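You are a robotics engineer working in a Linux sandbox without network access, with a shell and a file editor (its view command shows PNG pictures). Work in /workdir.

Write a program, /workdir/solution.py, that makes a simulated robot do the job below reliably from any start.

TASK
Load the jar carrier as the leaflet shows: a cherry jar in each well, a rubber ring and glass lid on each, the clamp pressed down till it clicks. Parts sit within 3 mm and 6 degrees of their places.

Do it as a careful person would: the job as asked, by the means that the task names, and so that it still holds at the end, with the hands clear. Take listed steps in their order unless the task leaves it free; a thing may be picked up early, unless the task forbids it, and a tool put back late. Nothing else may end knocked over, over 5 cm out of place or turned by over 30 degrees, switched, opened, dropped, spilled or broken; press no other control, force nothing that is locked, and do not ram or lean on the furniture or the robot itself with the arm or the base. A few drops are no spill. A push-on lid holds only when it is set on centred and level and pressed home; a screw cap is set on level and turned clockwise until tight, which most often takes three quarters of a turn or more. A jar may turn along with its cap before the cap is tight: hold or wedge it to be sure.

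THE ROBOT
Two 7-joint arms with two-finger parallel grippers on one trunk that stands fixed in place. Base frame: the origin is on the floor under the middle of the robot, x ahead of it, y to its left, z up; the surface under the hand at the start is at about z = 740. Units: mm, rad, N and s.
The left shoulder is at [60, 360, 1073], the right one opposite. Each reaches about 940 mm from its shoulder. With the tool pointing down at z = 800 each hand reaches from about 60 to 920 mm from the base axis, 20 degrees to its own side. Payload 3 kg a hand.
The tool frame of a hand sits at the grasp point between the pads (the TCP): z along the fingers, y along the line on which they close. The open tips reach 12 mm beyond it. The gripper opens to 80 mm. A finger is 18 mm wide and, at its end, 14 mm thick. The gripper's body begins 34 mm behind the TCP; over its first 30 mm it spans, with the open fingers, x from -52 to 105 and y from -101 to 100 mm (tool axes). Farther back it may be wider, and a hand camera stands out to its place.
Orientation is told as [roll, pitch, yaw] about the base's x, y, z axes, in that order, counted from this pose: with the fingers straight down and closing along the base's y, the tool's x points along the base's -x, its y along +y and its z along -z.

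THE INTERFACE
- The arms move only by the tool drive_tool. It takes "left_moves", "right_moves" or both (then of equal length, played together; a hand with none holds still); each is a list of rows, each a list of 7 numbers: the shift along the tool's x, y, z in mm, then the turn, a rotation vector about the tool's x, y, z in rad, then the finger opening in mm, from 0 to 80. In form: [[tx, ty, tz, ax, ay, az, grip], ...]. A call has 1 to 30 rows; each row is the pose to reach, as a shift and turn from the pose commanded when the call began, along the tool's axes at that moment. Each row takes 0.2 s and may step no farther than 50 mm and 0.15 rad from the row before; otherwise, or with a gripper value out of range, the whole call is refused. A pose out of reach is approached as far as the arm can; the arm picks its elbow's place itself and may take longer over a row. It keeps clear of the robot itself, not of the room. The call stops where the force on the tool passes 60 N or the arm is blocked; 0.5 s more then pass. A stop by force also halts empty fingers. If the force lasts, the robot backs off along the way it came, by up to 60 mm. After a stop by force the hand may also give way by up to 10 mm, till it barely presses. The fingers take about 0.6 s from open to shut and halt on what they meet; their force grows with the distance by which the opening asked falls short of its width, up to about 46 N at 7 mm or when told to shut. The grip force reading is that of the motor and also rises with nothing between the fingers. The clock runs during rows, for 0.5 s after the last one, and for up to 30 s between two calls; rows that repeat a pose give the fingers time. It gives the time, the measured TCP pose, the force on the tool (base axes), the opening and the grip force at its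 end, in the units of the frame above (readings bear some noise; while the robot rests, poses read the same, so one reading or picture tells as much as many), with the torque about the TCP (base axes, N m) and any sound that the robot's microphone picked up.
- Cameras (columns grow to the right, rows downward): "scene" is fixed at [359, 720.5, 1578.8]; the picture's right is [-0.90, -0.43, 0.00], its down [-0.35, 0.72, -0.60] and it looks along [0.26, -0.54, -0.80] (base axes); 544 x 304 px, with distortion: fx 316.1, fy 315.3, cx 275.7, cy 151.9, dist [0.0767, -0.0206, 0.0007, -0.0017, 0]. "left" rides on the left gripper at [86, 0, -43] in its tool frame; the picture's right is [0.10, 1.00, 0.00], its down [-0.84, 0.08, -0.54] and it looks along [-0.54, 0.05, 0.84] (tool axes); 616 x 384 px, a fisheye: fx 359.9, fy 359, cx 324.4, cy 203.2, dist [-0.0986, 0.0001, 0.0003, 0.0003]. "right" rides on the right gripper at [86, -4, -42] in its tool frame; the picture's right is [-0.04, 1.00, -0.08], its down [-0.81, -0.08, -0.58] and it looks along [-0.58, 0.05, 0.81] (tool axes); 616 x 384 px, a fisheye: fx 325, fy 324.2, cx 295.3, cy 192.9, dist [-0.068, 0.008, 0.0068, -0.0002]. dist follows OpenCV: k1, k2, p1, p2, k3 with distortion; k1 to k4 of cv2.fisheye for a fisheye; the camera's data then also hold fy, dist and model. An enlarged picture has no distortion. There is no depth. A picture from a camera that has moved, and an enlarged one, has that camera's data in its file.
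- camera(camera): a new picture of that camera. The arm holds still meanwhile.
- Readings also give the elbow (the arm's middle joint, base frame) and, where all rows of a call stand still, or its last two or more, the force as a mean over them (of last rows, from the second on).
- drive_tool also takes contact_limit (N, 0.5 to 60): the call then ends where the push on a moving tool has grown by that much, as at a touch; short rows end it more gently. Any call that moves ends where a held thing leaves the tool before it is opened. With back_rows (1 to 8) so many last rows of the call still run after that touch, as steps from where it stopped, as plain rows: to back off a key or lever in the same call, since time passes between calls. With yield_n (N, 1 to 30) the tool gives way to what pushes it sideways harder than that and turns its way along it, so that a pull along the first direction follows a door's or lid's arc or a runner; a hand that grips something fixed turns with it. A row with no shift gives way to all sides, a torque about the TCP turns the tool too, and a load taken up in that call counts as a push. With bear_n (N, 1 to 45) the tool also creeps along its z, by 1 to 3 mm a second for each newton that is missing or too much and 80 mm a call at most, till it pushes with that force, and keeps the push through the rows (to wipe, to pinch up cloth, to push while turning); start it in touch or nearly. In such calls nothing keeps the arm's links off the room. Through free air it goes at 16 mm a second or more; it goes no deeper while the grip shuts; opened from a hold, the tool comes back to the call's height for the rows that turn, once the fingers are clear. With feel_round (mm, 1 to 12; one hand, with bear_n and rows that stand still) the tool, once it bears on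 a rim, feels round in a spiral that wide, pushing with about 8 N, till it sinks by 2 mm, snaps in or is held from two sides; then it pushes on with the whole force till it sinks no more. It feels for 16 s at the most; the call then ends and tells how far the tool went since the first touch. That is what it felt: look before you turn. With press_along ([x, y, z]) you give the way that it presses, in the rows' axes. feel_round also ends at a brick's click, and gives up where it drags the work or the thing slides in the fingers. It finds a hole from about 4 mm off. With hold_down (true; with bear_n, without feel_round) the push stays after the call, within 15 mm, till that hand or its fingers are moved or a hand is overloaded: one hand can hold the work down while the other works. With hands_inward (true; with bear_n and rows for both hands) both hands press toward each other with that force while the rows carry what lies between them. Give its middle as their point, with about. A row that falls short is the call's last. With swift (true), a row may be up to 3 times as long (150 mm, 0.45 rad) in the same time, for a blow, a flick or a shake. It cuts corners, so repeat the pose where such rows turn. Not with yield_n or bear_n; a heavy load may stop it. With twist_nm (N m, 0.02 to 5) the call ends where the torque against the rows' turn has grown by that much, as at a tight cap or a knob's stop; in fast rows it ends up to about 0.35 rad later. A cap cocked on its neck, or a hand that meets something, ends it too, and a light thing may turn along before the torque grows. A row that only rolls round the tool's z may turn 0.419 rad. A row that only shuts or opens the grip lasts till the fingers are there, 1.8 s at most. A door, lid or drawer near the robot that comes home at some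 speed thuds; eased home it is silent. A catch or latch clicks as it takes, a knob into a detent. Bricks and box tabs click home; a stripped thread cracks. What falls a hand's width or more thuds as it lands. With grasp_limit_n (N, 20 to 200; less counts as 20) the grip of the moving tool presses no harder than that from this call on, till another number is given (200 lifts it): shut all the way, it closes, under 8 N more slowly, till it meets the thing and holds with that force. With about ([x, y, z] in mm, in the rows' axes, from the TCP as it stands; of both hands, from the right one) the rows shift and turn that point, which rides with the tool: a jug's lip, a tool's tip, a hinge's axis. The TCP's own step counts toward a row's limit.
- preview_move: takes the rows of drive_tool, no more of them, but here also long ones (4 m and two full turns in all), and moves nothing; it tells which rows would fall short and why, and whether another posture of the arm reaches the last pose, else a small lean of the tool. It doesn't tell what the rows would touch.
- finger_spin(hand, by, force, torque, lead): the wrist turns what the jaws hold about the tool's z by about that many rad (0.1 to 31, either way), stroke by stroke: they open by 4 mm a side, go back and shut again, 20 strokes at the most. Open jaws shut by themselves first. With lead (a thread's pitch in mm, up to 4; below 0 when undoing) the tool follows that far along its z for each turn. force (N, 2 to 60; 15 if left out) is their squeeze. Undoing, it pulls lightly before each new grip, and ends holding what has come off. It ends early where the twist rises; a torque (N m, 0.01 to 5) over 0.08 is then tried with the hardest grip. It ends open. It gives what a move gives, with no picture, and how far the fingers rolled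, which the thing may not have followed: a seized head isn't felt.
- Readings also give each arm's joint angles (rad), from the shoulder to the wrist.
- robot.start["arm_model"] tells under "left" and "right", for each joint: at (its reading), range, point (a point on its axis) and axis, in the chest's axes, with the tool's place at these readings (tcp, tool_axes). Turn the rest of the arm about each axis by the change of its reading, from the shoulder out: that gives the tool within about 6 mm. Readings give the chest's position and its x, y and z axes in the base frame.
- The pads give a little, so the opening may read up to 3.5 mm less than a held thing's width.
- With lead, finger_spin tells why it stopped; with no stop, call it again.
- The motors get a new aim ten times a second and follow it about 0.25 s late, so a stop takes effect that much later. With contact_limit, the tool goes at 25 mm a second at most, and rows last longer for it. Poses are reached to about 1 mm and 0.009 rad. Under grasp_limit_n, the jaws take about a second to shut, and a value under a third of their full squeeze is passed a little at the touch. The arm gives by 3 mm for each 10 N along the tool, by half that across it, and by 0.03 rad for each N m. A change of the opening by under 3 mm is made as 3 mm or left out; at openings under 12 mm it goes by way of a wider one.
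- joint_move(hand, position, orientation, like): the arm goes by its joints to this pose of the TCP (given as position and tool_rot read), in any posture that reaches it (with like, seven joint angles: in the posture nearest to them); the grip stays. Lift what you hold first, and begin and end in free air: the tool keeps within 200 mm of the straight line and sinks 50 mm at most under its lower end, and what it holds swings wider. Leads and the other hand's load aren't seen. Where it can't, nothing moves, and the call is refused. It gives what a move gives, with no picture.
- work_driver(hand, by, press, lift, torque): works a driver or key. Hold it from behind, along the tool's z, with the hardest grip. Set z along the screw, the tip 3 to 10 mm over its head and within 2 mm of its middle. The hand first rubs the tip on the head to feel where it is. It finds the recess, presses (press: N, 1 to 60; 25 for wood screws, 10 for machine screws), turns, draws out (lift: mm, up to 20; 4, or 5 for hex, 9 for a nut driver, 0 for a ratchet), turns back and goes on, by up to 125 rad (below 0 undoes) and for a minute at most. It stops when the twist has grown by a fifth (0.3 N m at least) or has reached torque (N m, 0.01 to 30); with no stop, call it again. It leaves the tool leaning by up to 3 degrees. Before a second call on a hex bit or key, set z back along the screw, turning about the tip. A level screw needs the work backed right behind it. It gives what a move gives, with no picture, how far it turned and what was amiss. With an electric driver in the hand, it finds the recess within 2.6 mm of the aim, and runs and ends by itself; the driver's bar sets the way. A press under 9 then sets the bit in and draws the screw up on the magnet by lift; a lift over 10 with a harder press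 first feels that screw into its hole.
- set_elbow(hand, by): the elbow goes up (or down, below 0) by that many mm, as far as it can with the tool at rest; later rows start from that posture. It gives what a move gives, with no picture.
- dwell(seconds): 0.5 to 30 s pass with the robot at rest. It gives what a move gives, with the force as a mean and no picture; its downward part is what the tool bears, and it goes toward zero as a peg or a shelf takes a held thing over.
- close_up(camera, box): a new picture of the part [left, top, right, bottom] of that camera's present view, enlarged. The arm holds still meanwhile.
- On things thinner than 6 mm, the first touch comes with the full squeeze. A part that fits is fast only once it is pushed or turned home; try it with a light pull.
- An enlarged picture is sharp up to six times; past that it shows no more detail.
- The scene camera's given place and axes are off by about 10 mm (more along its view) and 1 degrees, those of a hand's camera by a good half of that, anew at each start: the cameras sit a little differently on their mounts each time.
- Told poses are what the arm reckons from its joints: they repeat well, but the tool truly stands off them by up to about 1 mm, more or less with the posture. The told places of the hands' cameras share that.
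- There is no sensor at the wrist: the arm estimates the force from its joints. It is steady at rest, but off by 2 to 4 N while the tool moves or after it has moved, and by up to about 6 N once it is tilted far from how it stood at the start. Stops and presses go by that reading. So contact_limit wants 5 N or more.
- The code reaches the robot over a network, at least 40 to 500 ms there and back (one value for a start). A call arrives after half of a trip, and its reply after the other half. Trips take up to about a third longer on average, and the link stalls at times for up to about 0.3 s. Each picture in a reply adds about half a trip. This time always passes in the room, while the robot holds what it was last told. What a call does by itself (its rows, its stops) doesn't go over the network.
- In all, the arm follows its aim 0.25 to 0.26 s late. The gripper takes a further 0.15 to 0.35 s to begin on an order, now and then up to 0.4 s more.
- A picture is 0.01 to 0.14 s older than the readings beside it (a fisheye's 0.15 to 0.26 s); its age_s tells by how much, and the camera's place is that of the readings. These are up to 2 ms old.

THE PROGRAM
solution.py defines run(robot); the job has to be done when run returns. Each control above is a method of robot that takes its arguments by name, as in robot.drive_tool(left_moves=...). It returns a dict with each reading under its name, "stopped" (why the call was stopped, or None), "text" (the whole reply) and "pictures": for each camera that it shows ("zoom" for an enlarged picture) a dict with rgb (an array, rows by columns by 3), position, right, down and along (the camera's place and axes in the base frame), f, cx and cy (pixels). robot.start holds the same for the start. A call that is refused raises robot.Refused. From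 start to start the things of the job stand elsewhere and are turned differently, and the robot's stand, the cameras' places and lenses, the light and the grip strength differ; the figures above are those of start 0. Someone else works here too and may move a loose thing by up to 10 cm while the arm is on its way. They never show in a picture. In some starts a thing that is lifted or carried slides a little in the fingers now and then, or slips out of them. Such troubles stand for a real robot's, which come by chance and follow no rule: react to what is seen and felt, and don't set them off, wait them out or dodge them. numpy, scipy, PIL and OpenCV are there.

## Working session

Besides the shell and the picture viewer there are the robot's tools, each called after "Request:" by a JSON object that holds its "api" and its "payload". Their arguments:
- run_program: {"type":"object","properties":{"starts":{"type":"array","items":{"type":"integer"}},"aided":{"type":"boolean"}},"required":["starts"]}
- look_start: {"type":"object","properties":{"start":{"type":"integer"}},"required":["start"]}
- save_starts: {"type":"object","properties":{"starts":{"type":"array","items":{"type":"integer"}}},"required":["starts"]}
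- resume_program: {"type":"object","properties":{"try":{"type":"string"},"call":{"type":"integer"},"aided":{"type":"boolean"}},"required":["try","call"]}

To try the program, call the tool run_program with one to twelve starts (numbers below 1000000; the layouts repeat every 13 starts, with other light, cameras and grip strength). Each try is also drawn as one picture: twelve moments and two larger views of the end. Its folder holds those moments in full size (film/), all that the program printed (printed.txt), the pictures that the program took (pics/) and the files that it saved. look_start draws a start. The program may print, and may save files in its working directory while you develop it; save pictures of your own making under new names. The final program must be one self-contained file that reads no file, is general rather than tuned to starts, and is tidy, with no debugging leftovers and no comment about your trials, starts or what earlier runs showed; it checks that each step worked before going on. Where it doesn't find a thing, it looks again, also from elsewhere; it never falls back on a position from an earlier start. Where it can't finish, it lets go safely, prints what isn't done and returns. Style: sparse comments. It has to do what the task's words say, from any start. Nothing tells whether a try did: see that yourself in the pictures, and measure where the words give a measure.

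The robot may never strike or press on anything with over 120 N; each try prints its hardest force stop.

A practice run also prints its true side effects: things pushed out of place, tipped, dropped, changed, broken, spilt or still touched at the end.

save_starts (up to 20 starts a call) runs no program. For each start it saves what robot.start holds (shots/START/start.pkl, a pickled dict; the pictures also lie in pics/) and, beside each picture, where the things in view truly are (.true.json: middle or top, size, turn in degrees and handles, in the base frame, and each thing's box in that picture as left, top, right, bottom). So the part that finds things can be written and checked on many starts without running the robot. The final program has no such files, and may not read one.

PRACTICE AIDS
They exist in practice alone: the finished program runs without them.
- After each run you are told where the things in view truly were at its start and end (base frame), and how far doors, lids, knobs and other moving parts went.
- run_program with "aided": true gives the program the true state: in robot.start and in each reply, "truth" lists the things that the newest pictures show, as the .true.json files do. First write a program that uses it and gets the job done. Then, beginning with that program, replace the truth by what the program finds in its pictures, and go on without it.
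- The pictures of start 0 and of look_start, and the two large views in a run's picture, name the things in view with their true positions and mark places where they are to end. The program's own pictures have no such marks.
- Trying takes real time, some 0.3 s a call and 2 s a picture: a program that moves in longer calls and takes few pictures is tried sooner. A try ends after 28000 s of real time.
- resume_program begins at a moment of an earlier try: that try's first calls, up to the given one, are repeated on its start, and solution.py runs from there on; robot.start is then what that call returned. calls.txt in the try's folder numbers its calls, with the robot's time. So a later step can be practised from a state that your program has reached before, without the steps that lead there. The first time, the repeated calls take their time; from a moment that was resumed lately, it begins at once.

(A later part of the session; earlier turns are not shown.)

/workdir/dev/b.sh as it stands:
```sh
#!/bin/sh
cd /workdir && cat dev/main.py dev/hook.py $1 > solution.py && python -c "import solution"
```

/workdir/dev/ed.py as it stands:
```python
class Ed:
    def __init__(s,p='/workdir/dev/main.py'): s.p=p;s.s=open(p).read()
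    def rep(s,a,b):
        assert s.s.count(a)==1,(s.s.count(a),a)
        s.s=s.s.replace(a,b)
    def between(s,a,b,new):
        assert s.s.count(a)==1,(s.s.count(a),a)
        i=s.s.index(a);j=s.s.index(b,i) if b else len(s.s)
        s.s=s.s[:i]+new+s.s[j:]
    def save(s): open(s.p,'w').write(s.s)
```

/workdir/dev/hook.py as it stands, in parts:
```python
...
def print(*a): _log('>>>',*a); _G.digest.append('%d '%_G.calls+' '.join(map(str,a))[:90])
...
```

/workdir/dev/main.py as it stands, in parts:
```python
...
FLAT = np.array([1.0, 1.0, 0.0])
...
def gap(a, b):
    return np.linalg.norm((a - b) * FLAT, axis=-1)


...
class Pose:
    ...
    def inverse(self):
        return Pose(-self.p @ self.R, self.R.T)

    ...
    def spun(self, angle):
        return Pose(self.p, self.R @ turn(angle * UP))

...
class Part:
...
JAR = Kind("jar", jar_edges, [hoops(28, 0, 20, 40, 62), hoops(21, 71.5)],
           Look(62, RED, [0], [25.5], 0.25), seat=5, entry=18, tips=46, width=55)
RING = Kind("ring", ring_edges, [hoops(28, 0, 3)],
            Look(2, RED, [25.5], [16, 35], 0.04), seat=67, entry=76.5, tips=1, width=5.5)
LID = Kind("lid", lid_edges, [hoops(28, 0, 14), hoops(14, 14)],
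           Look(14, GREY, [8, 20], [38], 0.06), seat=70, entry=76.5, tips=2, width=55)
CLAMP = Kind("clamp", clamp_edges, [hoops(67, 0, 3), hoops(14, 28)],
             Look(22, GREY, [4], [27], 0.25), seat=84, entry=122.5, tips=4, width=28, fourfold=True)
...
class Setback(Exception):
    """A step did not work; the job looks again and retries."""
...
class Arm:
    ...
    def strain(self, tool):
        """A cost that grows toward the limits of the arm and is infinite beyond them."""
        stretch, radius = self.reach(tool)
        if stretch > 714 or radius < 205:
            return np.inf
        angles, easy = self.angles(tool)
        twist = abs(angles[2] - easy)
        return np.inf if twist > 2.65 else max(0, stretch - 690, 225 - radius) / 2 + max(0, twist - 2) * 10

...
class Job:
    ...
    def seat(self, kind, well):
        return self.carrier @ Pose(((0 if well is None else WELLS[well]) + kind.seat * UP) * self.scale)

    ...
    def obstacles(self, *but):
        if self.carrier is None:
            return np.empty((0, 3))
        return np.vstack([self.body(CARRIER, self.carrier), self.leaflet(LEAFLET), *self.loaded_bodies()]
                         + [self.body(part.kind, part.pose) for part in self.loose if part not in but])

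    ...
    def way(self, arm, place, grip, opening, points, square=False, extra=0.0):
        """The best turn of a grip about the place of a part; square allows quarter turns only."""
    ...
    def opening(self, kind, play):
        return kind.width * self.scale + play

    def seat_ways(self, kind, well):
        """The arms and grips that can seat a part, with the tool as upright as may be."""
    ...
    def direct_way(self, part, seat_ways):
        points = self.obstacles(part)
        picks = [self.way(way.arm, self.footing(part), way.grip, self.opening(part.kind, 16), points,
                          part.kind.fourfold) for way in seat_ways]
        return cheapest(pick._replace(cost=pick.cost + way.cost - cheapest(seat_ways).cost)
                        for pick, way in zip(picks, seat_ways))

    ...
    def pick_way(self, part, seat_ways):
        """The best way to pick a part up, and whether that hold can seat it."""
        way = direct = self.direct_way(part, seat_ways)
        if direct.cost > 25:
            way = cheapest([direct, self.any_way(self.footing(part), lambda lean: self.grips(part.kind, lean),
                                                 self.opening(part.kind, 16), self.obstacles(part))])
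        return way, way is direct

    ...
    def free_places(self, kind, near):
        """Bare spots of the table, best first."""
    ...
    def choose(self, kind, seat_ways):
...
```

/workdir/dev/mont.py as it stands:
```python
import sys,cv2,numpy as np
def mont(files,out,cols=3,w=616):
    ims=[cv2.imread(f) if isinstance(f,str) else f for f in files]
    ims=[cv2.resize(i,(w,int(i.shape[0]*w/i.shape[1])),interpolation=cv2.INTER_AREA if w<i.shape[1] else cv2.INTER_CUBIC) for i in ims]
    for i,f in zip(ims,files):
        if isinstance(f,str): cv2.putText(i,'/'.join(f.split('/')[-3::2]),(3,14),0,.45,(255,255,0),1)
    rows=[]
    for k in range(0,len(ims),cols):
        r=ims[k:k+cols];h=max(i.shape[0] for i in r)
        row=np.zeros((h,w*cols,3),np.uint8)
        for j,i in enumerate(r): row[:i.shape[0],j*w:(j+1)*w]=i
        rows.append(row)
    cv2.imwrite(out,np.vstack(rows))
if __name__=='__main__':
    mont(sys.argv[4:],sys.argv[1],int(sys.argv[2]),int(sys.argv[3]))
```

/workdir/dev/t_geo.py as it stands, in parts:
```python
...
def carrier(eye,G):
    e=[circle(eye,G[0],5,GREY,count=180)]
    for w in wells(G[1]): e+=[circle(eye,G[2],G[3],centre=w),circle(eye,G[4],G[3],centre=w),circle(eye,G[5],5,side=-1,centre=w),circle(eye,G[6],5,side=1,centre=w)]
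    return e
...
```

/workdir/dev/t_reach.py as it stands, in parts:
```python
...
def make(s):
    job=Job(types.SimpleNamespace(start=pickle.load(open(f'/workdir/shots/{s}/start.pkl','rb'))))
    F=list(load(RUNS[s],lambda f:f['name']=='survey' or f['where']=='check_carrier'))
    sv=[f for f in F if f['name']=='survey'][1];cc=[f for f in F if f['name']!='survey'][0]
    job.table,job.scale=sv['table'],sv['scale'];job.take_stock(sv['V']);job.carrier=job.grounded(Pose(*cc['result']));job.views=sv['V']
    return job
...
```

```bash
cd /workdir/dev; cat > e6.py <<'EOF'
from ed import Ed
e=Ed()
e.rep('''((0, 0.0), (70, 0.3), (30, -0.3))''','''((0, 0.0), (70, 0.3), (-40, -0.3))''')
e.rep('''((400, inner, 0.2), (560, inner, 0), (560, outer, 0), (420, outer, 0.15))''','''((400, inner, 0.25), (560, inner, 0), (560, outer, 0), (400, outer, 0.25))''')
e.save()
EOF
python e6.py && rm e6.py
cat > t_syn.py <<'EOF'
from t_reach import *
jobs={s:make(s) for s in range(13)}
fr={s:Pose(j.carrier.p*FLAT,j.leaflet.R) for s,j in jobs.items()}
for i in map(int,sys.argv[1:]):
    job=jobs[i];loose=list(job.loose);base=[(a.shoulder,a.rest) for a in job.arms]
    for j in range(13):
        T=fr[i]@fr[j].inverse();Ti=T.inverse()
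        for a,(s,r) in zip(job.arms,base): a.shoulder,a.rest=T(s),T@r;a.aim=a.pose=a.rest
        job.loaded=[];job.loose=list(loose);bad=[];lean=0
        wells=sorted(range(4),key=lambda w:-Ti(job.seat(JAR,w).p)[0])
        for kind,well in list(itertools.product((JAR,RING,LID),wells))+[(CLAMP,None)]:
            part=next(p for p in job.loose if p.kind is kind);why='seat'
            try:
                sw=job.seat_ways(kind,well);why='pick';part=job.choose(kind,sw);way,direct=job.pick_way(part,sw)
                if not direct:
                    why='relay';job.loose.remove(part);pts=job.obstacles();ok=False
                    for place in job.free_places(kind,part.pose.p):
                        w=job.way(way.arm,place,way.grip,job.opening(kind,12),pts)
                        if w.cost<15 and job.direct_way(Part(kind,place.spun(w.spin)),sw).cost<8: ok=True;break
                    job.loose.append(part)
                    if not ok: raise Setback()
            except Setback:
                p=Ti(part.pose.p);bad.append('%s:%s(%d,%d)r%d/s%d'%(why,kind.name,*p[:2],gap(p,0),min(gap(part.pose.p,a.shoulder) for a in job.arms)))
            job.loose.remove(part);job.loaded.append((kind,well))
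        print(i,j,' '.join(bad) or 'ok',flush=True)
EOF
(OMP_NUM_THREADS=1 python t_syn.py 0 1 2 3 4 5 6 > /tmp/syn1.txt 2>&1 & OMP_NUM_THREADS=1 python t_syn.py 7 8 9 10 11 12 > /tmp/syn2.txt 2>&1; wait); cat /tmp/syn?.txt | grep -c ok; cat /tmp/syn?.txt | grep -v ' ok' | tr '\n' ';'
```

```text
125
0 9 pick:ring(897,172)r914/s858;0 10 pick:ring(877,-36)r878/s879 pick:clamp(1009,236)r1036/s957;1 0 pick:ring(954,-19)r955/s957 pick:ring(1114,-179)r1129/s1069 pick:lid(929,-127)r938/s900;1 2 pick:ring(954,-96)r959/s932;1 3 pick:ring(980,-121)r987/s950;1 4 pick:ring(950,-97)r955/s927;1 5 pick:ring(989,-6)r989/s994;1 6 pick:ring(924,-36)r924/s922;1 7 pick:ring(1011,-293)r1052/s953;1 8 pick:ring(948,-27)r949/s948;1 9 pick:ring(990,12)r990/s993 pick:ring(1158,-139)r1166/s1120 pick:lid(971,-96)r975/s948;1 10 pick:jar(933,82)r937/s916 pick:ring(1006,-421)r1090/s947;1 11 pick:ring(994,-298)r1037/s935;1 12 pick:ring(991,127)r1000/s960;2 0 pick:ring(1019,-117)r1026/s989;2 5 pick:ring(892,52)r894/s887;2 9 pick:ring(1060,-82)r1063/s1038 pick:ring(942,-189)r961/s899;3 9 pick:ring(928,-59)r930/s919;4 0 pick:ring(1032,-95)r1036/s1007 pick:lid(895,21)r896/s901;4 3 pick:ring(906,-29)r907/s909;4 5 pick:ring(905,75)r908/s891;4 7 pick:ring(944,-196)r964/s899;4 9 pick:ring(1072,-59)r1073/s1055 pick:lid(929,49)r931/s923;4 10 pick:jar(964,184)r982/s921 pick:ring(954,-315)r1005/s896;5 9 pick:ring(928,-16)r928/s934;6 0 pick:ring(960,-39)r961/s956 pick:ring(898,33)r899/s899;6 9 pick:ring(997,-7)r997/s1002 pick:ring(931,62)r933/s921;6 10 pick:ring(936,116)r943/s909 pick:clamp(947,266)r984/s892;7 0 pick:ring(887,50)r889/s883 pick:ring(932,-114)r939/s905;7 9 pick:ring(920,78)r923/s905 pick:ring(972,-83)r976/s953;7 10 pick:clamp(996,311)r1044/s938;8 0 pick:ring(1029,-107)r1035/s1001 pick:ring(899,151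)r912/s865;8 3 pick:ring(902,-41)r903/s900;8 5 pick:ring(902,62)r904/s893;8 7 pick:ring(939,-207)r962/s892;8 9 pick:ring(1069,-72)r1072/s1049 pick:ring(927,180)r944/s885;8 10 pick:ring(948,-326)r1002/s888 pick:ring(908,-39)r909/s906;10 0 pick:lid(881,2)r881/s895;10 9 pick:ring(970,-142)r980/s936 pick:lid(915,30)r916/s917;11 0 pick:ring(941,-39)r942/s937 pick:ring(937,-131)r946/s906;11 9 pick:ring(978,-8)r978/s983 pick:ring(978,-100)r983/s954;12 0 pick:lid(903,-89)r907/s885;12 9 pick:lid(943,-60)r944/s932;12 10 pick:clamp(949,312)r999/s890;
```

```bash
cd /workdir/dev; sed -i 's/if stretch > 714 or radius < 205/if stretch > 719 or radius < 205/' main.py; sh b.sh
```

```text
(no output)
```

Request:
{"api": "run_program", "payload": {"starts": [112,113,114,115,116,117,118,119,120,121,123,124]}}

```text
start 112: the program ran to its end; ended at 747 s after 358 calls; force stops 0; side effects: none; picture: runs/023_start112/film.png
truly, at the start (base frame, mm): jar carrier middle [532.0, 331.0, 792.0], turned -78.0 degrees; cherry jar middle [451.0, 765.0, 768.0], turned 62.0 degrees; rubber ring middle [573.0, 76.0, 736.0], turned -147.0 degrees; glass lid middle [448.0, 27.0, 741.0], turned -92.0 degrees; cherry jar middle [354.0, 325.0, 768.0], turned -151.0 degrees; rubber ring middle [720.0, 294.0, 736.0], turned 101.0 degrees; glass lid middle [468.0, -80.0, 741.0], turned 169.0 degrees; cherry jar middle [442.0, 595.0, 768.0], turned -101.0 degrees; rubber ring middle [625.0, -68.0, 736.0], turned -27.0 degrees; glass lid middle [676.0, -1.0, 741.0], turned 6.0 degrees; cherry jar middle [401.0, 504.0, 768.0], turned 77.0 degrees; rubber ring middle [861.0, 37.0, 736.0], turned 24.0 degrees; glass lid middle [657.0, 75.0, 741.0], turned 134.0 degrees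; lid clamp middle [638.0, 549.0, 747.0], turned -41.0 degrees; ring stand middle [517.0, 171.0, 746.0], turned -82.0 degrees; leaflet middle [888.0, 329.0, 858.0], turned -79.0 degrees
truly, at the end (base frame, mm): jar carrier middle [532.0, 331.0, 792.0], turned -78.0 degrees; cherry jar middle [483.0, 362.0, 773.0], turned 60.0 degrees; rubber ring middle [565.0, 379.0, 799.0], turned 165.0 degrees; glass lid middle [564.0, 380.0, 806.0], turned -64.0 degrees; cherry jar middle [581.0, 299.0, 773.0], turned -156.0 degrees; rubber ring middle [581.0, 299.0, 799.0], turned 71.0 degrees; glass lid middle [482.0, 361.0, 806.0], turned -179.0 degrees; cherry jar middle [500.0, 282.0, 773.0], turned -13.0 degrees; rubber ring middle [500.0, 283.0, 799.0], turned 2.0 degrees; glass lid middle [500.0, 283.0, 806.0], turned 19.0 degrees; cherry jar middle [564.0, 380.0, 773.0], turned -16.0 degrees; rubber ring middle [483.0, 361.0, 799.0], turned 133.0 degrees; glass lid middle [581.0, 299.0, 806.0], turned 131.0 degrees; lid clamp middle [532.0, 331.0, 827.0], turned -78.0 degrees
73 Setback: the jar is not in the fingers; 254 reseat; 354 The carrier is loaded and the clamp has clicked.

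start 113: the program ran to its end; ended at 799 s after 345 calls; force stops 0; side effects: none; picture: runs/023_start113/film.png
truly, at the start (base frame, mm): jar carrier middle [741.0, 218.0, 803.0], turned -88.0 degrees; cherry jar middle [502.0, 355.0, 777.0], turned -80.0 degrees; rubber ring middle [504.0, 248.0, 743.0], turned 36.0 degrees; glass lid middle [575.0, -96.0, 748.0], turned -59.0 degrees; cherry jar middle [460.0, 527.0, 777.0], turned -77.0 degrees; rubber ring middle [517.0, 165.0, 743.0], turned -152.0 degrees; glass lid middle [544.0, -167.0, 748.0], turned -168.0 degrees; cherry jar middle [573.0, 440.0, 777.0], turned -20.0 degrees; rubber ring middle [849.0, -212.0, 743.0], turned 18.0 degrees; glass lid middle [683.0, -274.0, 748.0], turned -86.0 degrees; cherry jar middle [634.0, 601.0, 777.0], turned -106.0 degrees; rubber ring middle [859.0, 10.0, 743.0], turned -174.0 degrees; glass lid middle [687.0, -99.0, 748.0], turned -96.0 degrees; lid clamp middle [755.0, 476.0, 755.0], turned -77.0 degrees; ring stand middle [655.0, 3.0, 752.0], turned -88.0 degrees
truly, at the end (base frame, mm): jar carrier middle [741.0, 218.0, 803.0], turned -88.0 degrees; cherry jar middle [788.0, 175.0, 782.0], turned -92.0 degrees; rubber ring middle [784.0, 264.0, 810.0], turned 8.0 degrees; glass lid middle [785.0, 264.0, 819.0], turned -12.0 degrees; cherry jar middle [695.0, 259.0, 782.0], turned -165.0 degrees; rubber ring middle [788.0, 175.0, 810.0], turned -166.0 degrees; glass lid middle [699.0, 174.0, 819.0], turned -76.0 degrees; cherry jar middle [784.0, 264.0, 782.0], turned 28.0 degrees; rubber ring middle [694.0, 259.0, 810.0], turned -11.0 degrees; glass lid middle [695.0, 258.0, 819.0], turned -69.0 degrees; cherry jar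 middle [699.0, 173.0, 782.0], turned 16.0 degrees; rubber ring middle [698.0, 173.0, 810.0], turned -136.0 degrees; glass lid middle [787.0, 176.0, 819.0], turned -49.0 degrees; lid clamp middle [741.0, 218.0, 841.0], turned -87.0 degrees
341 The carrier is loaded and the clamp has clicked.

start 114: the program ran to its end; ended at 792 s after 336 calls; force stops 0; side effects: none; picture: runs/023_start114/film.png
truly, at the start (base frame, mm): jar carrier middle [750.0, 64.0, 808.0], turned -19.0 degrees; cherry jar middle [809.0, 411.0, 783.0], turned -154.0 degrees; rubber ring middle [499.0, -152.0, 749.0], turned 55.0 degrees; glass lid middle [564.0, -196.0, 754.0], turned 157.0 degrees; cherry jar middle [569.0, 189.0, 783.0], turned -13.0 degrees; rubber ring middle [600.0, -405.0, 749.0], turned 44.0 degrees; glass lid middle [449.0, -251.0, 754.0], turned -15.0 degrees; cherry jar middle [558.0, 105.0, 783.0], turned -129.0 degrees; rubber ring middle [734.0, -430.0, 749.0], turned -63.0 degrees; glass lid middle [555.0, 34.0, 754.0], turned -126.0 degrees; cherry jar middle [712.0, 220.0, 783.0], turned -23.0 degrees; rubber ring middle [831.0, -354.0, 749.0], turned -108.0 degrees; glass lid middle [848.0, -175.0, 754.0], turned -3.0 degrees; lid clamp middle [813.0, 264.0, 761.0], turned -102.0 degrees; ring stand middle [605.0, -77.0, 758.0], turned -100.0 degrees
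truly, at the end (base frame, mm): jar carrier middle [750.0, 65.0, 808.0], turned -19.0 degrees; cherry jar middle [695.0, 38.0, 788.0], turned -128.0 degrees; rubber ring middle [805.0, 91.0, 816.0], turned 127.0 degrees; glass lid middle [722.0, 120.0, 824.0], turned -27.0 degrees; cherry jar middle [722.0, 120.0, 788.0], turned 59.0 degrees; rubber ring middle [722.0, 120.0, 815.0], turned -153.0 degrees; glass lid middle [695.0, 37.0, 824.0], turned 11.0 degrees; cherry jar middle [777.0, 10.0, 788.0], turned 168.0 degrees; rubber ring middle [695.0, 38.0, 815.0], turned -66.0 degrees; glass lid middle [804.0, 92.0, 824.0], turned -160.0 degrees; cherry jar middle [805.0, 91.0, 788.0], turned -41.0 degrees; rubber ring middle [777.0, 9.0, 815.0], turned -159.0 degrees; glass lid middle [777.0, 10.0, 824.0], turned -7.0 degrees; lid clamp middle [750.0, 65.0, 845.0], turned -109.0 degrees
185 reseat; 332 The carrier is loaded and the clamp has clicked.

start 115: the program ran to its end; ended at 863 s after 417 calls; force stops 0; side effects: none; picture: runs/023_start115/film.png
truly, at the start (base frame, mm): jar carrier middle [668.0, 144.0, 812.0], turned -77.0 degrees; cherry jar middle [462.0, 360.0, 786.0], turned -145.0 degrees; rubber ring middle [678.0, -269.0, 751.0], turned 142.0 degrees; glass lid middle [502.0, 105.0, 757.0], turned -51.0 degrees; cherry jar middle [463.0, 246.0, 786.0], turned -40.0 degrees; rubber ring middle [666.0, -143.0, 751.0], turned -116.0 degrees; glass lid middle [433.0, -178.0, 757.0], turned -80.0 degrees; cherry jar middle [577.0, 323.0, 786.0], turned 75.0 degrees; rubber ring middle [846.0, -130.0, 751.0], turned 114.0 degrees; glass lid middle [549.0, -160.0, 757.0], turned -39.0 degrees; cherry jar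 middle [505.0, 481.0, 786.0], turned 51.0 degrees; rubber ring middle [829.0, -219.0, 751.0], turned 167.0 degrees; glass lid middle [499.0, -342.0, 757.0], turned 134.0 degrees; lid clamp middle [674.0, 490.0, 764.0], turned 23.0 degrees; leaflet middle [940.0, 163.0, 893.0], turned -91.0 degrees; ring stand middle [520.0, -22.0, 760.0], turned -101.0 degrees
truly, at the end (base frame, mm): jar carrier middle [669.0, 144.0, 812.0], turned -77.0 degrees; cherry jar middle [636.0, 90.0, 791.0], turned -27.0 degrees; rubber ring middle [615.0, 178.0, 819.0], turned -25.0 degrees; glass lid middle [722.0, 112.0, 828.0], turned -37.0 degrees; cherry jar middle [702.0, 198.0, 791.0], turned -131.0 degrees; rubber ring middle [722.0, 112.0, 819.0], turned -48.0 degrees; glass lid middle [635.0, 90.0, 828.0], turned -81.0 degrees; cherry jar middle [722.0, 112.0, 791.0], turned 74.0 degrees; rubber ring middle [703.0, 198.0, 819.0], turned 42.0 degrees; glass lid middle [703.0, 198.0, 828.0], turned -100.0 degrees; cherry jar middle [615.0, 178.0, 791.0], turned -11.0 degrees; rubber ring middle [635.0, 90.0, 819.0], turned -147.0 degrees; glass lid middle [615.0, 178.0, 828.0], turned 133.0 degrees; lid clamp middle [669.0, 144.0, 850.0], turned 13.0 degrees
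160 Setback: the ring is not in the fingers; 212 Setback: the ring is not in the fingers; 413 The carrier is loaded and the clamp has clicked.

start 116: the program ran to its end; ended at 726 s after 292 calls; force stops 0; side effects: none; picture: runs/023_start116/film.png
truly, at the start (base frame, mm): jar carrier middle [513.0, 396.0, 799.0], turned -64.0 degrees; cherry jar middle [403.0, 555.0, 772.0], turned -83.0 degrees; rubber ring middle [400.0, 116.0, 736.0], turned 13.0 degrees; glass lid middle [769.0, 164.0, 742.0], turned 92.0 degrees; cherry jar middle [393.0, 750.0, 772.0], turned 81.0 degrees; rubber ring middle [652.0, -44.0, 736.0], turned 66.0 degrees; glass lid middle [555.0, -83.0, 742.0], turned 147.0 degrees; cherry jar middle [328.0, 503.0, 772.0], turned -69.0 degrees; rubber ring middle [390.0, 252.0, 736.0], turned 82.0 degrees; glass lid middle [601.0, 58.0, 742.0], turned 18.0 degrees; cherry jar middle [366.0, 351.0, 772.0], turned -63.0 degrees; rubber ring middle [551.0, 553.0, 736.0], turned 66.0 degrees; glass lid middle [491.0, 45.0, 742.0], turned 95.0 degrees; lid clamp middle [546.0, 713.0, 749.0], turned 76.0 degrees; ring stand middle [555.0, 203.0, 745.0], turned -77.0 degrees; leaflet middle [839.0, 553.0, 865.0], turned -67.0 degrees
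truly, at the end (base frame, mm): jar carrier middle [513.0, 396.0, 799.0], turned -64.0 degrees; cherry jar middle [535.0, 458.0, 778.0], turned -42.0 degrees; rubber ring middle [491.0, 334.0, 807.0], turned 101.0 degrees; glass lid middle [575.0, 376.0, 816.0], turned 88.0 degrees; cherry jar middle [452.0, 418.0, 778.0], turned 17.0 degrees; rubber ring middle [452.0, 418.0, 807.0], turned 154.0 degrees; glass lid middle [453.0, 419.0, 816.0], turned -158.0 degrees; cherry jar middle [491.0, 335.0, 777.0], turned 47.0 degrees; rubber ring middle [534.0, 458.0, 807.0], turned 91.0 degrees; glass lid middle [535.0, 458.0, 816.0], turned 44.0 degrees; cherry jar middle [575.0, 376.0, 778.0], turned -67.0 degrees; rubber ring middle [575.0, 376.0, 807.0], turned 60.0 degrees; glass lid middle [491.0, 334.0, 816.0], turned 106.0 degrees; lid clamp middle [513.0, 396.0, 838.0], turned 26.0 degrees
145 reseat; 288 The carrier is loaded and the clamp has clicked.

start 117: the program ran to its end; ended at 771 s after 365 calls; force stops 0; side effects: none; picture: runs/023_start117/film.png
truly, at the start (base frame, mm): jar carrier middle [717.0, 199.0, 800.0], turned -82.0 degrees; cherry jar middle [516.0, 208.0, 775.0], turned -97.0 degrees; rubber ring middle [497.0, -17.0, 746.0], turned -39.0 degrees; glass lid middle [758.0, -131.0, 746.0], turned -152.0 degrees; cherry jar middle [557.0, 378.0, 775.0], turned 20.0 degrees; rubber ring middle [867.0, 145.0, 741.0], turned 7.0 degrees; glass lid middle [603.0, -104.0, 746.0], turned 91.0 degrees; cherry jar middle [663.0, 451.0, 775.0], turned -78.0 degrees; rubber ring middle [531.0, -204.0, 741.0], turned 127.0 degrees; glass lid middle [841.0, 70.0, 746.0], turned 96.0 degrees; cherry jar middle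 [630.0, 551.0, 775.0], turned -97.0 degrees; rubber ring middle [692.0, -260.0, 741.0], turned 86.0 degrees; glass lid middle [789.0, -250.0, 746.0], turned 124.0 degrees; lid clamp middle [902.0, 448.0, 753.0], turned 75.0 degrees; ring stand middle [665.0, 4.0, 751.0], turned -91.0 degrees
truly, at the end (base frame, mm): jar carrier middle [718.0, 199.0, 800.0], turned -82.0 degrees; cherry jar middle [767.0, 161.0, 780.0], turned -119.0 degrees; rubber ring middle [756.0, 246.0, 807.0], turned -177.0 degrees; glass lid middle [681.0, 150.0, 815.0], turned 36.0 degrees; cherry jar middle [756.0, 247.0, 780.0], turned 72.0 degrees; rubber ring middle [767.0, 162.0, 807.0], turned 37.0 degrees; glass lid middle [757.0, 246.0, 815.0], turned 99.0 degrees; cherry jar middle [681.0, 150.0, 780.0], turned -145.0 degrees; rubber ring middle [681.0, 150.0, 807.0], turned 129.0 degrees; glass lid middle [767.0, 161.0, 815.0], turned -166.0 degrees; cherry jar middle [670.0, 236.0, 780.0], turned -29.0 degrees; rubber ring middle [670.0, 236.0, 807.0], turned 79.0 degrees; glass lid middle [671.0, 235.0, 815.0], turned 132.0 degrees; lid clamp middle [718.0, 199.0, 837.0], turned 98.0 degrees
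361 The carrier is loaded and the clamp has clicked.

start 118: the program ran to its end; ended at 841 s after 361 calls; force stops 0; side effects: none; picture: runs/023_start118/film.png
truly, at the start (base frame, mm): jar carrier middle [513.0, 199.0, 804.0], turned -69.0 degrees; cherry jar middle [359.0, 370.0, 778.0], turned 95.0 degrees; rubber ring middle [362.0, -38.0, 742.0], turned -117.0 degrees; glass lid middle [349.0, 177.0, 748.0], turned -72.0 degrees; cherry jar middle [316.0, 470.0, 778.0], turned 139.0 degrees; rubber ring middle [442.0, -109.0, 742.0], turned 60.0 degrees; glass lid middle [560.0, -207.0, 748.0], turned 16.0 degrees; cherry jar middle [687.0, 276.0, 778.0], turned -162.0 degrees; rubber ring middle [751.0, -20.0, 742.0], turned -157.0 degrees; glass lid middle [730.0, -129.0, 748.0], turned -97.0 degrees; cherry jar middle [552.0, 407.0, 778.0], turned -86.0 degrees; rubber ring middle [911.0, -179.0, 742.0], turned -48.0 degrees; glass lid middle [527.0, -117.0, 748.0], turned 68.0 degrees; lid clamp middle [545.0, 551.0, 755.0], turned -88.0 degrees; ring stand middle [531.0, 13.0, 751.0], turned -80.0 degrees; leaflet middle [833.0, 323.0, 870.0], turned -81.0 degrees
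truly, at the end (base frame, mm): jar carrier middle [514.0, 199.0, 804.0], turned -69.0 degrees; cherry jar middle [488.0, 141.0, 783.0], turned -138.0 degrees; rubber ring middle [573.0, 172.0, 812.0], turned -111.0 degrees; glass lid middle [574.0, 172.0, 821.0], turned -96.0 degrees; cherry jar middle [454.0, 225.0, 783.0], turned -50.0 degrees; rubber ring middle [539.0, 259.0, 812.0], turned 51.0 degrees; glass lid middle [454.0, 224.0, 821.0], turned 52.0 degrees; cherry jar middle [573.0, 173.0, 783.0], turned -141.0 degrees; rubber ring middle [488.0, 142.0, 812.0], turned -160.0 degrees; glass lid middle [489.0, 142.0, 821.0], turned 105.0 degrees; cherry jar middle [539.0, 259.0, 783.0], turned 175.0 degrees; rubber ring middle [453.0, 224.0, 812.0], turned -137.0 degrees; glass lid middle [540.0, 259.0, 821.0], turned 93.0 degrees; lid clamp middle [514.0, 199.0, 843.0], turned -159.0 degrees
179 Setback: the ring is not in the fingers; 357 The carrier is loaded and the clamp has clicked.

start 119: the program ran to its end; ended at 665 s after 326 calls; force stops 0; side effects: none; picture: runs/023_start119/film.png
truly, at the start (base frame, mm): jar carrier middle [575.0, 301.0, 794.0], turned -87.0 degrees; cherry jar middle [339.0, 418.0, 768.0], turned -157.0 degrees; rubber ring middle [543.0, -166.0, 735.0], turned 180.0 degrees; glass lid middle [405.0, 193.0, 740.0], turned -90.0 degrees; cherry jar middle [368.0, 628.0, 768.0], turned -18.0 degrees; rubber ring middle [735.0, -123.0, 735.0], turned -13.0 degrees; glass lid middle [507.0, -104.0, 740.0], turned -170.0 degrees; cherry jar middle [421.0, 474.0, 768.0], turned -52.0 degrees; rubber ring middle [636.0, -184.0, 735.0], turned -131.0 degrees; glass lid middle [660.0, 19.0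, 740.0], turned 64.0 degrees; cherry jar middle [364.0, 320.0, 768.0], turned 96.0 degrees; rubber ring middle [860.0, -30.0, 735.0], turned -24.0 degrees; glass lid middle [501.0, -15.0, 740.0], turned 19.0 degrees; lid clamp middle [558.0, 540.0, 747.0], turned -78.0 degrees; ring stand middle [527.0, 103.0, 744.0], turned -71.0 degrees
truly, at the end (base frame, mm): jar carrier middle [575.0, 301.0, 794.0], turned -87.0 degrees; cherry jar middle [534.0, 256.0, 773.0], turned 40.0 degrees; rubber ring middle [534.0, 256.0, 801.0], turned -177.0 degrees; glass lid middle [620.0, 260.0, 809.0], turned -102.0 degrees; cherry jar middle [530.0, 342.0, 773.0], turned 30.0 degrees; rubber ring middle [618.0, 346.0, 801.0], turned 5.0 degrees; glass lid middle [531.0, 341.0, 809.0], turned 177.0 degrees; cherry jar middle [617.0, 346.0, 773.0], turned -19.0 degrees; rubber ring middle [530.0, 341.0, 801.0], turned -143.0 degrees; glass lid middle [617.0, 346.0, 809.0], turned 67.0 degrees; cherry jar middle [621.0, 260.0, 773.0], turned 85.0 degrees; rubber ring middle [620.0, 260.0, 801.0], turned -122.0 degrees; glass lid middle [534.0, 256.0, 809.0], turned 22.0 degrees; lid clamp middle [575.0, 301.0, 831.0], turned -87.0 degrees
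322 The carrier is loaded and the clamp has clicked.

start 120: the program ran to its end; ended at 648 s after 320 calls; force stops 0; side effects: none; picture: runs/023_start120/film.png
truly, at the start (base frame, mm): jar carrier middle [622.0, 296.0, 793.0], turned 1.0 degrees; cherry jar middle [433.0, 382.0, 767.0], turned -132.0 degrees; rubber ring middle [415.0, 301.0, 732.0], turned -146.0 degrees; glass lid middle [458.0, -17.0, 737.0], turned -6.0 degrees; cherry jar middle [470.0, 518.0, 767.0], turned -109.0 degrees; rubber ring middle [767.0, -5.0, 732.0], turned -26.0 degrees; glass lid middle [386.0, 13.0, 737.0], turned 13.0 degrees; cherry jar middle [429.0, 681.0, 767.0], turned 25.0 degrees; rubber ring middle [505.0, -186.0, 732.0], turned 78.0 degrees; glass lid middle [542.0, 1.0, 737.0], turned -145.0 degrees; cherry jar middle [524.0, 704.0, 767.0], turned -164.0 degrees; rubber ring middle [402.0, 205.0, 732.0], turned 146.0 degrees; glass lid middle [623.0, -58.0, 737.0], turned 135.0 degrees; lid clamp middle [696.0, 575.0, 745.0], turned 106.0 degrees; ring stand middle [554.0, 115.0, 741.0], turned 97.0 degrees; leaflet middle [883.0, 310.0, 864.0], turned -87.0 degrees
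truly, at the end (base frame, mm): jar carrier middle [621.0, 295.0, 793.0], turned 1.0 degrees; cherry jar middle [667.0, 252.0, 772.0], turned -72.0 degrees; rubber ring middle [667.0, 252.0, 800.0], turned -100.0 degrees; glass lid middle [665.0, 341.0, 809.0], turned 10.0 degrees; cherry jar middle [666.0, 341.0, 772.0], turned -123.0 degrees; rubber ring middle [578.0, 250.0, 800.0], turned 5.0 degrees; glass lid middle [577.0, 338.0, 809.0], turned 13.0 degrees; cherry jar middle [576.0, 339.0, 772.0], turned -66.0 degrees; rubber ring middle [577.0, 338.0, 800.0], turned 61.0 degrees; glass lid middle [667.0, 251.0, 809.0], turned -114.0 degrees; cherry jar middle [578.0, 250.0, 772.0], turned -44.0 degrees; rubber ring middle [666.0, 341.0, 800.0], turned -149.0 degrees; glass lid middle [578.0, 249.0, 809.0], turned 121.0 degrees; lid clamp middle [621.0, 295.0, 831.0], turned 91.0 degrees
177 reseat; 221 reseat; 316 The carrier is loaded and the clamp has clicked.

start 121: the program ran to its end; ended at 809 s after 386 calls; force stops 0; side effects: none; picture: runs/023_start121/film.png
truly, at the start (base frame, mm): jar carrier middle [516.0, 239.0, 803.0], turned -83.0 degrees; cherry jar middle [322.0, 365.0, 778.0], turned 159.0 degrees; rubber ring middle [548.0, -60.0, 743.0], turned -13.0 degrees; glass lid middle [389.0, 111.0, 749.0], turned 60.0 degrees; cherry jar middle [388.0, 441.0, 778.0], turned 7.0 degrees; rubber ring middle [860.0, -23.0, 743.0], turned 64.0 degrees; glass lid middle [544.0, -166.0, 749.0], turned -144.0 degrees; cherry jar middle [322.0, 577.0, 778.0], turned -4.0 degrees; rubber ring middle [669.0, -104.0, 743.0], turned 138.0 degrees; glass lid middle [454.0, -42.0, 749.0], turned 157.0 degrees; cherry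 jar middle [657.0, 438.0, 778.0], turned -21.0 degrees; rubber ring middle [330.0, 220.0, 743.0], turned 68.0 degrees; glass lid middle [715.0, 82.0, 749.0], turned -162.0 degrees; lid clamp middle [481.0, 581.0, 756.0], turned 172.0 degrees; ring stand middle [519.0, 53.0, 752.0], turned 101.0 degrees; leaflet middle [870.0, 302.0, 865.0], turned -76.0 degrees
truly, at the end (base frame, mm): jar carrier middle [517.0, 239.0, 803.0], turned -83.0 degrees; cherry jar middle [566.0, 201.0, 783.0], turned 166.0 degrees; rubber ring middle [555.0, 288.0, 810.0], turned -49.0 degrees; glass lid middle [566.0, 200.0, 819.0], turned 64.0 degrees; cherry jar middle [555.0, 288.0, 783.0], turned -90.0 degrees; rubber ring middle [468.0, 277.0, 810.0], turned 52.0 degrees; glass lid middle [468.0, 277.0, 819.0], turned -136.0 degrees; cherry jar middle [468.0, 277.0, 783.0], turned -86.0 degrees; rubber ring middle [479.0, 189.0, 810.0], turned 130.0 degrees; glass lid middle [479.0, 190.0, 819.0], turned -121.0 degrees; cherry jar middle [479.0, 190.0, 783.0], turned -13.0 degrees; rubber ring middle [566.0, 201.0, 810.0], turned 44.0 degrees; glass lid middle [556.0, 288.0, 819.0], turned -170.0 degrees; lid clamp middle [517.0, 239.0, 841.0], turned 97.0 degrees
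118 Setback: the jar is not where it was; 224 reseat; 382 The carrier is loaded and the clamp has clicked.

start 123: the program ran to its end; ended at 687 s after 327 calls; force stops 0; side effects: none; picture: runs/023_start123/film.png
truly, at the start (base frame, mm): jar carrier middle [499.0, 311.0, 805.0], turned -94.0 degrees; cherry jar middle [439.0, 473.0, 779.0], turned -155.0 degrees; rubber ring middle [390.0, -10.0, 744.0], turned -179.0 degrees; glass lid middle [340.0, 242.0, 750.0], turned -23.0 degrees; cherry jar middle [287.0, 572.0, 779.0], turned 30.0 degrees; rubber ring middle [694.0, 160.0, 744.0], turned -149.0 degrees; glass lid middle [450.0, -144.0, 750.0], turned 105.0 degrees; cherry jar middle [374.0, 580.0, 779.0], turned 101.0 degrees; rubber ring middle [761.0, 92.0, 744.0], turned 88.0 degrees; glass lid middle [506.0, 1.0, 750.0], turned -139.0 degrees; cherry jar middle [323.0, 351.0, 779.0], turned 82.0 degrees; rubber ring middle [650.0, 433.0, 744.0], turned -148.0 degrees; glass lid middle [615.0, 0.0, 750.0], turned -58.0 degrees; lid clamp middle [603.0, 575.0, 757.0], turned -68.0 degrees; ring stand middle [506.0, 112.0, 753.0], turned -74.0 degrees; leaflet middle [838.0, 363.0, 867.0], turned -78.0 degrees
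truly, at the end (base frame, mm): jar carrier middle [498.0, 312.0, 805.0], turned -94.0 degrees; cherry jar middle [548.0, 353.0, 784.0], turned -129.0 degrees; rubber ring middle [458.0, 359.0, 813.0], turned 132.0 degrees; glass lid middle [548.0, 354.0, 821.0], turned -21.0 degrees; cherry jar middle [450.0, 270.0, 784.0], turned 86.0 degrees; rubber ring middle [539.0, 264.0, 813.0], turned -168.0 degrees; glass lid middle [450.0, 271.0, 821.0], turned 100.0 degrees; cherry jar middle [458.0, 360.0, 784.0], turned -158.0 degrees; rubber ring middle [450.0, 270.0, 813.0], turned 85.0 degrees; glass lid middle [538.0, 264.0, 821.0], turned -172.0 degrees; cherry jar middle [539.0, 264.0, 784.0], turned 3.0 degrees; rubber ring middle [548.0, 353.0, 813.0], turned -138.0 degrees; glass lid middle [458.0, 360.0, 821.0], turned -62.0 degrees; lid clamp middle [498.0, 312.0, 844.0], turned -94.0 degrees
323 The carrier is loaded and the clamp has clicked.

start 124: the program ran to its end; ended at 941 s after 430 calls; force stops 0; side effects: none; picture: runs/023_start124/film.png
truly, at the start (base frame, mm): jar carrier middle [686.0, 148.0, 796.0], turned -99.0 degrees; cherry jar middle [511.0, 238.0, 769.0], turned -55.0 degrees; rubber ring middle [826.0, -26.0, 732.0], turned 172.0 degrees; glass lid middle [665.0, -277.0, 738.0], turned -23.0 degrees; cherry jar middle [522.0, 376.0, 769.0], turned 118.0 degrees; rubber ring middle [760.0, -110.0, 732.0], turned -80.0 degrees; glass lid middle [482.0, -119.0, 738.0], turned -64.0 degrees; cherry jar middle [636.0, 355.0, 769.0], turned -84.0 degrees; rubber ring middle [717.0, -206.0, 732.0], turned -141.0 degrees; glass lid middle [656.0, -116.0, 738.0], turned -106.0 degrees; cherry jar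 middle [556.0, 508.0, 769.0], turned 40.0 degrees; rubber ring middle [842.0, -198.0, 732.0], turned -126.0 degrees; glass lid middle [568.0, -239.0, 738.0], turned 99.0 degrees; lid clamp middle [889.0, 432.0, 745.0], turned 2.0 degrees; ring stand middle [630.0, -11.0, 742.0], turned -94.0 degrees
truly, at the end (base frame, mm): jar carrier middle [759.0, 139.0, 796.0], turned -99.0 degrees; cherry jar middle [798.0, 84.0, 774.0], turned -35.0 degrees; rubber ring middle [814.0, 179.0, 804.0], turned -161.0 degrees; glass lid middle [705.0, 99.0, 813.0], turned -32.0 degrees; cherry jar middle [721.0, 193.0, 774.0], turned 56.0 degrees; rubber ring middle [798.0, 84.0, 804.0], turned -123.0 degrees; glass lid middle [799.0, 84.0, 813.0], turned -29.0 degrees; cherry jar middle [814.0, 178.0, 774.0], turned -33.0 degrees; rubber ring middle [705.0, 100.0, 804.0], turned -162.0 degrees; glass lid middle [814.0, 179.0, 813.0], turned -100.0 degrees; cherry jar middle [705.0, 100.0, 774.0], turned 166.0 degrees; rubber ring middle [721.0, 193.0, 804.0], turned -144.0 degrees; glass lid middle [721.0, 194.0, 813.0], turned 3.0 degrees; lid clamp middle [759.0, 139.0, 836.0], turned -10.0 degrees
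105 Setback: the jar is not in the fingers; 426 The carrier is loaded and the clamp has clicked.
```

```bash
cd /workdir/runs; cp ../dev/main.py ../dev/main_v3.py; grep 'check_carrier\|check_seat carrier\|pick jar\|Setback\|left the tool' 023_start124/log.txt | cut -c1-120 | head -9; for s in 115 118; do grep -B3 'Setback' 023_start$s/log.txt | cut -c1-120; done
```

```text
   fit 64 check_carrier carrier q 0.08 moved [-1.2 -3.3 -0.5] at [721.3 134.2 796.6] tilt 0.0
   fit 65 check_carrier plate q 0.93 moved [30.6 -5.2  1.3] at [758.1 139.8 798.4] tilt 0.0
   fit 67 check_carrier carrier q 0.73 moved [ 0.3 -0.1  1.5] at [758.3 139.6 798.6] tilt 0.0
[70 160s] pick jar[637. 355. 731.] left cost 1 lean 0
   fit 77 check_seat carrier q 0.86 moved [-0.3  0.8  1. ] at [758.1 140.5 798.1] tilt 0.0
[85 187s] pick jar[513. 238. 731.] left cost 0 lean 0
   fit 92 check_seat carrier q 0.86 moved [-0.1 -0.8  1.3] at [757.9 139.7 798.4] tilt 0.0
[100 215s] pick jar[523. 376. 731.] left cost 0 lean 0
   ! 105 stopped in row 10 (left hand): the held thing left the tool; the commanded pose is now the measured one []
[155 317s] pick ring[ 846. -131.  749.] right cost 46 lean 20
   lower 157 left 0.5 xy [0.1 0.1] z 14.5 F [-0.7, 0.0, 0.0] stopped in row 13 
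   ! 160 stopped in row 2 (right hand): the held thing left the tool; the commanded pose is now the measured one []
>>> Setback: the ring is not in the fingers
--
   -> w 5.5 rot [ 0.2 -0.1 29.9]
[211 437s] put left 0
   ! 212 stopped in row 7 (left hand): the held thing left the tool; the commanded pose is now the measured one []
>>> Setback: the ring is not in the fingers
   -> w 6.0 rot [-0.1  0.   0. ]
[178 415s] put right 2
   ! 179 stopped in row 7 (right hand): the held thing left the tool; the commanded pose is now the measured one []
>>> Setback: the ring is not in the fingers
```

```bash
cd /workdir; ls runs/023_start124/film runs/018_start2/film | tr '\n' ' '; grep -v 'stock' runs/023_start124/log.txt | head -16 | cut -c1-130; grep circle_part runs/018_start2/log.txt | cut -c1-130; python dev/mont.py pics/show.png 3 426 $(ls runs/023_start124/film/0[0-5]*.png)
```

```text
runs/018_start2/film: 00_0s.png 01_22s.png 02_49s.png 03_67s.png 04_93s.png 05_116s.png 06_148s.png 07_192s.png 08_239s.png 09_279s.png 10_345s.png 11_425s.png  runs/023_start124/film: 00_0s.png 01_46s.png 02_75s.png 03_114s.png 04_171s.png 05_218s.png 06_311s.png 07_393s.png 08_546s.png 09_755s.png 10_839s.png 11_941s.png [19 36s] touch_table left
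   lower 23 left 16.3 xy [-0.5 -0.3] z 3.3 F [1.0, -1.4, 0.1] stopped in row 21 
   -> 731.3
[24 57s] touch_table right
   lower 31 left 15.2 xy [0.3 0.6] z 2.2 F [0.5, -0.8, 0.2] stopped in row 23 
   -> 730.2
[32 81s] calibrate right
   fit 45 circle_part ring q 1.00 moved [17.4 -4.8  0. ] at [ 716.2 -205.9  732.4] tilt 0.1
   -> 1.073 [-5.2  0.1 -1.4]
[45 106s] calibrate left
   fit 61 circle_part jar q 0.96 moved [0.9 5.  0. ] at [637.1 355.3 769.5] tilt 0.1
   -> 1.084 [ 2.8  5.1 -9.9]
   elbow 63 left [-0.199, 0.675, 0.616] [0.148, 0.586, 0.173]
   ! 63 None ['left hand out of reach, approached as far as the arm can: row 1']
   fit 64 check_carrier carrier q 0.08 moved [-1.2 -3.3 -0.5] at [721.3 134.2 796.6] tilt 0.0
   fit 65 check_carrier plate q 0.93 moved [30.6 -5.2  1.3] at [758.1 139.8 798.4] tilt 0.0
   fit 45 circle_part ring q 0.45 moved [-1.3  1.2  0. ] err [0.3 0.6 0.2] tilt 0.3/0
   fit 60 circle_part ring q 0.28 moved [-1.4  1.1  0. ] err [0.3 1.  0.2] tilt 0.1/0
   fit 73 circle_part ring q 0.99 moved [-1.2  0.9  0. ] err [0.2 0.7 0.2] tilt 0.3/0
   fit 90 circle_part lid q 0.87 moved [ 1.7 -0.5  0. ] err [0.  0.6 0.7] tilt 0.5/0
```

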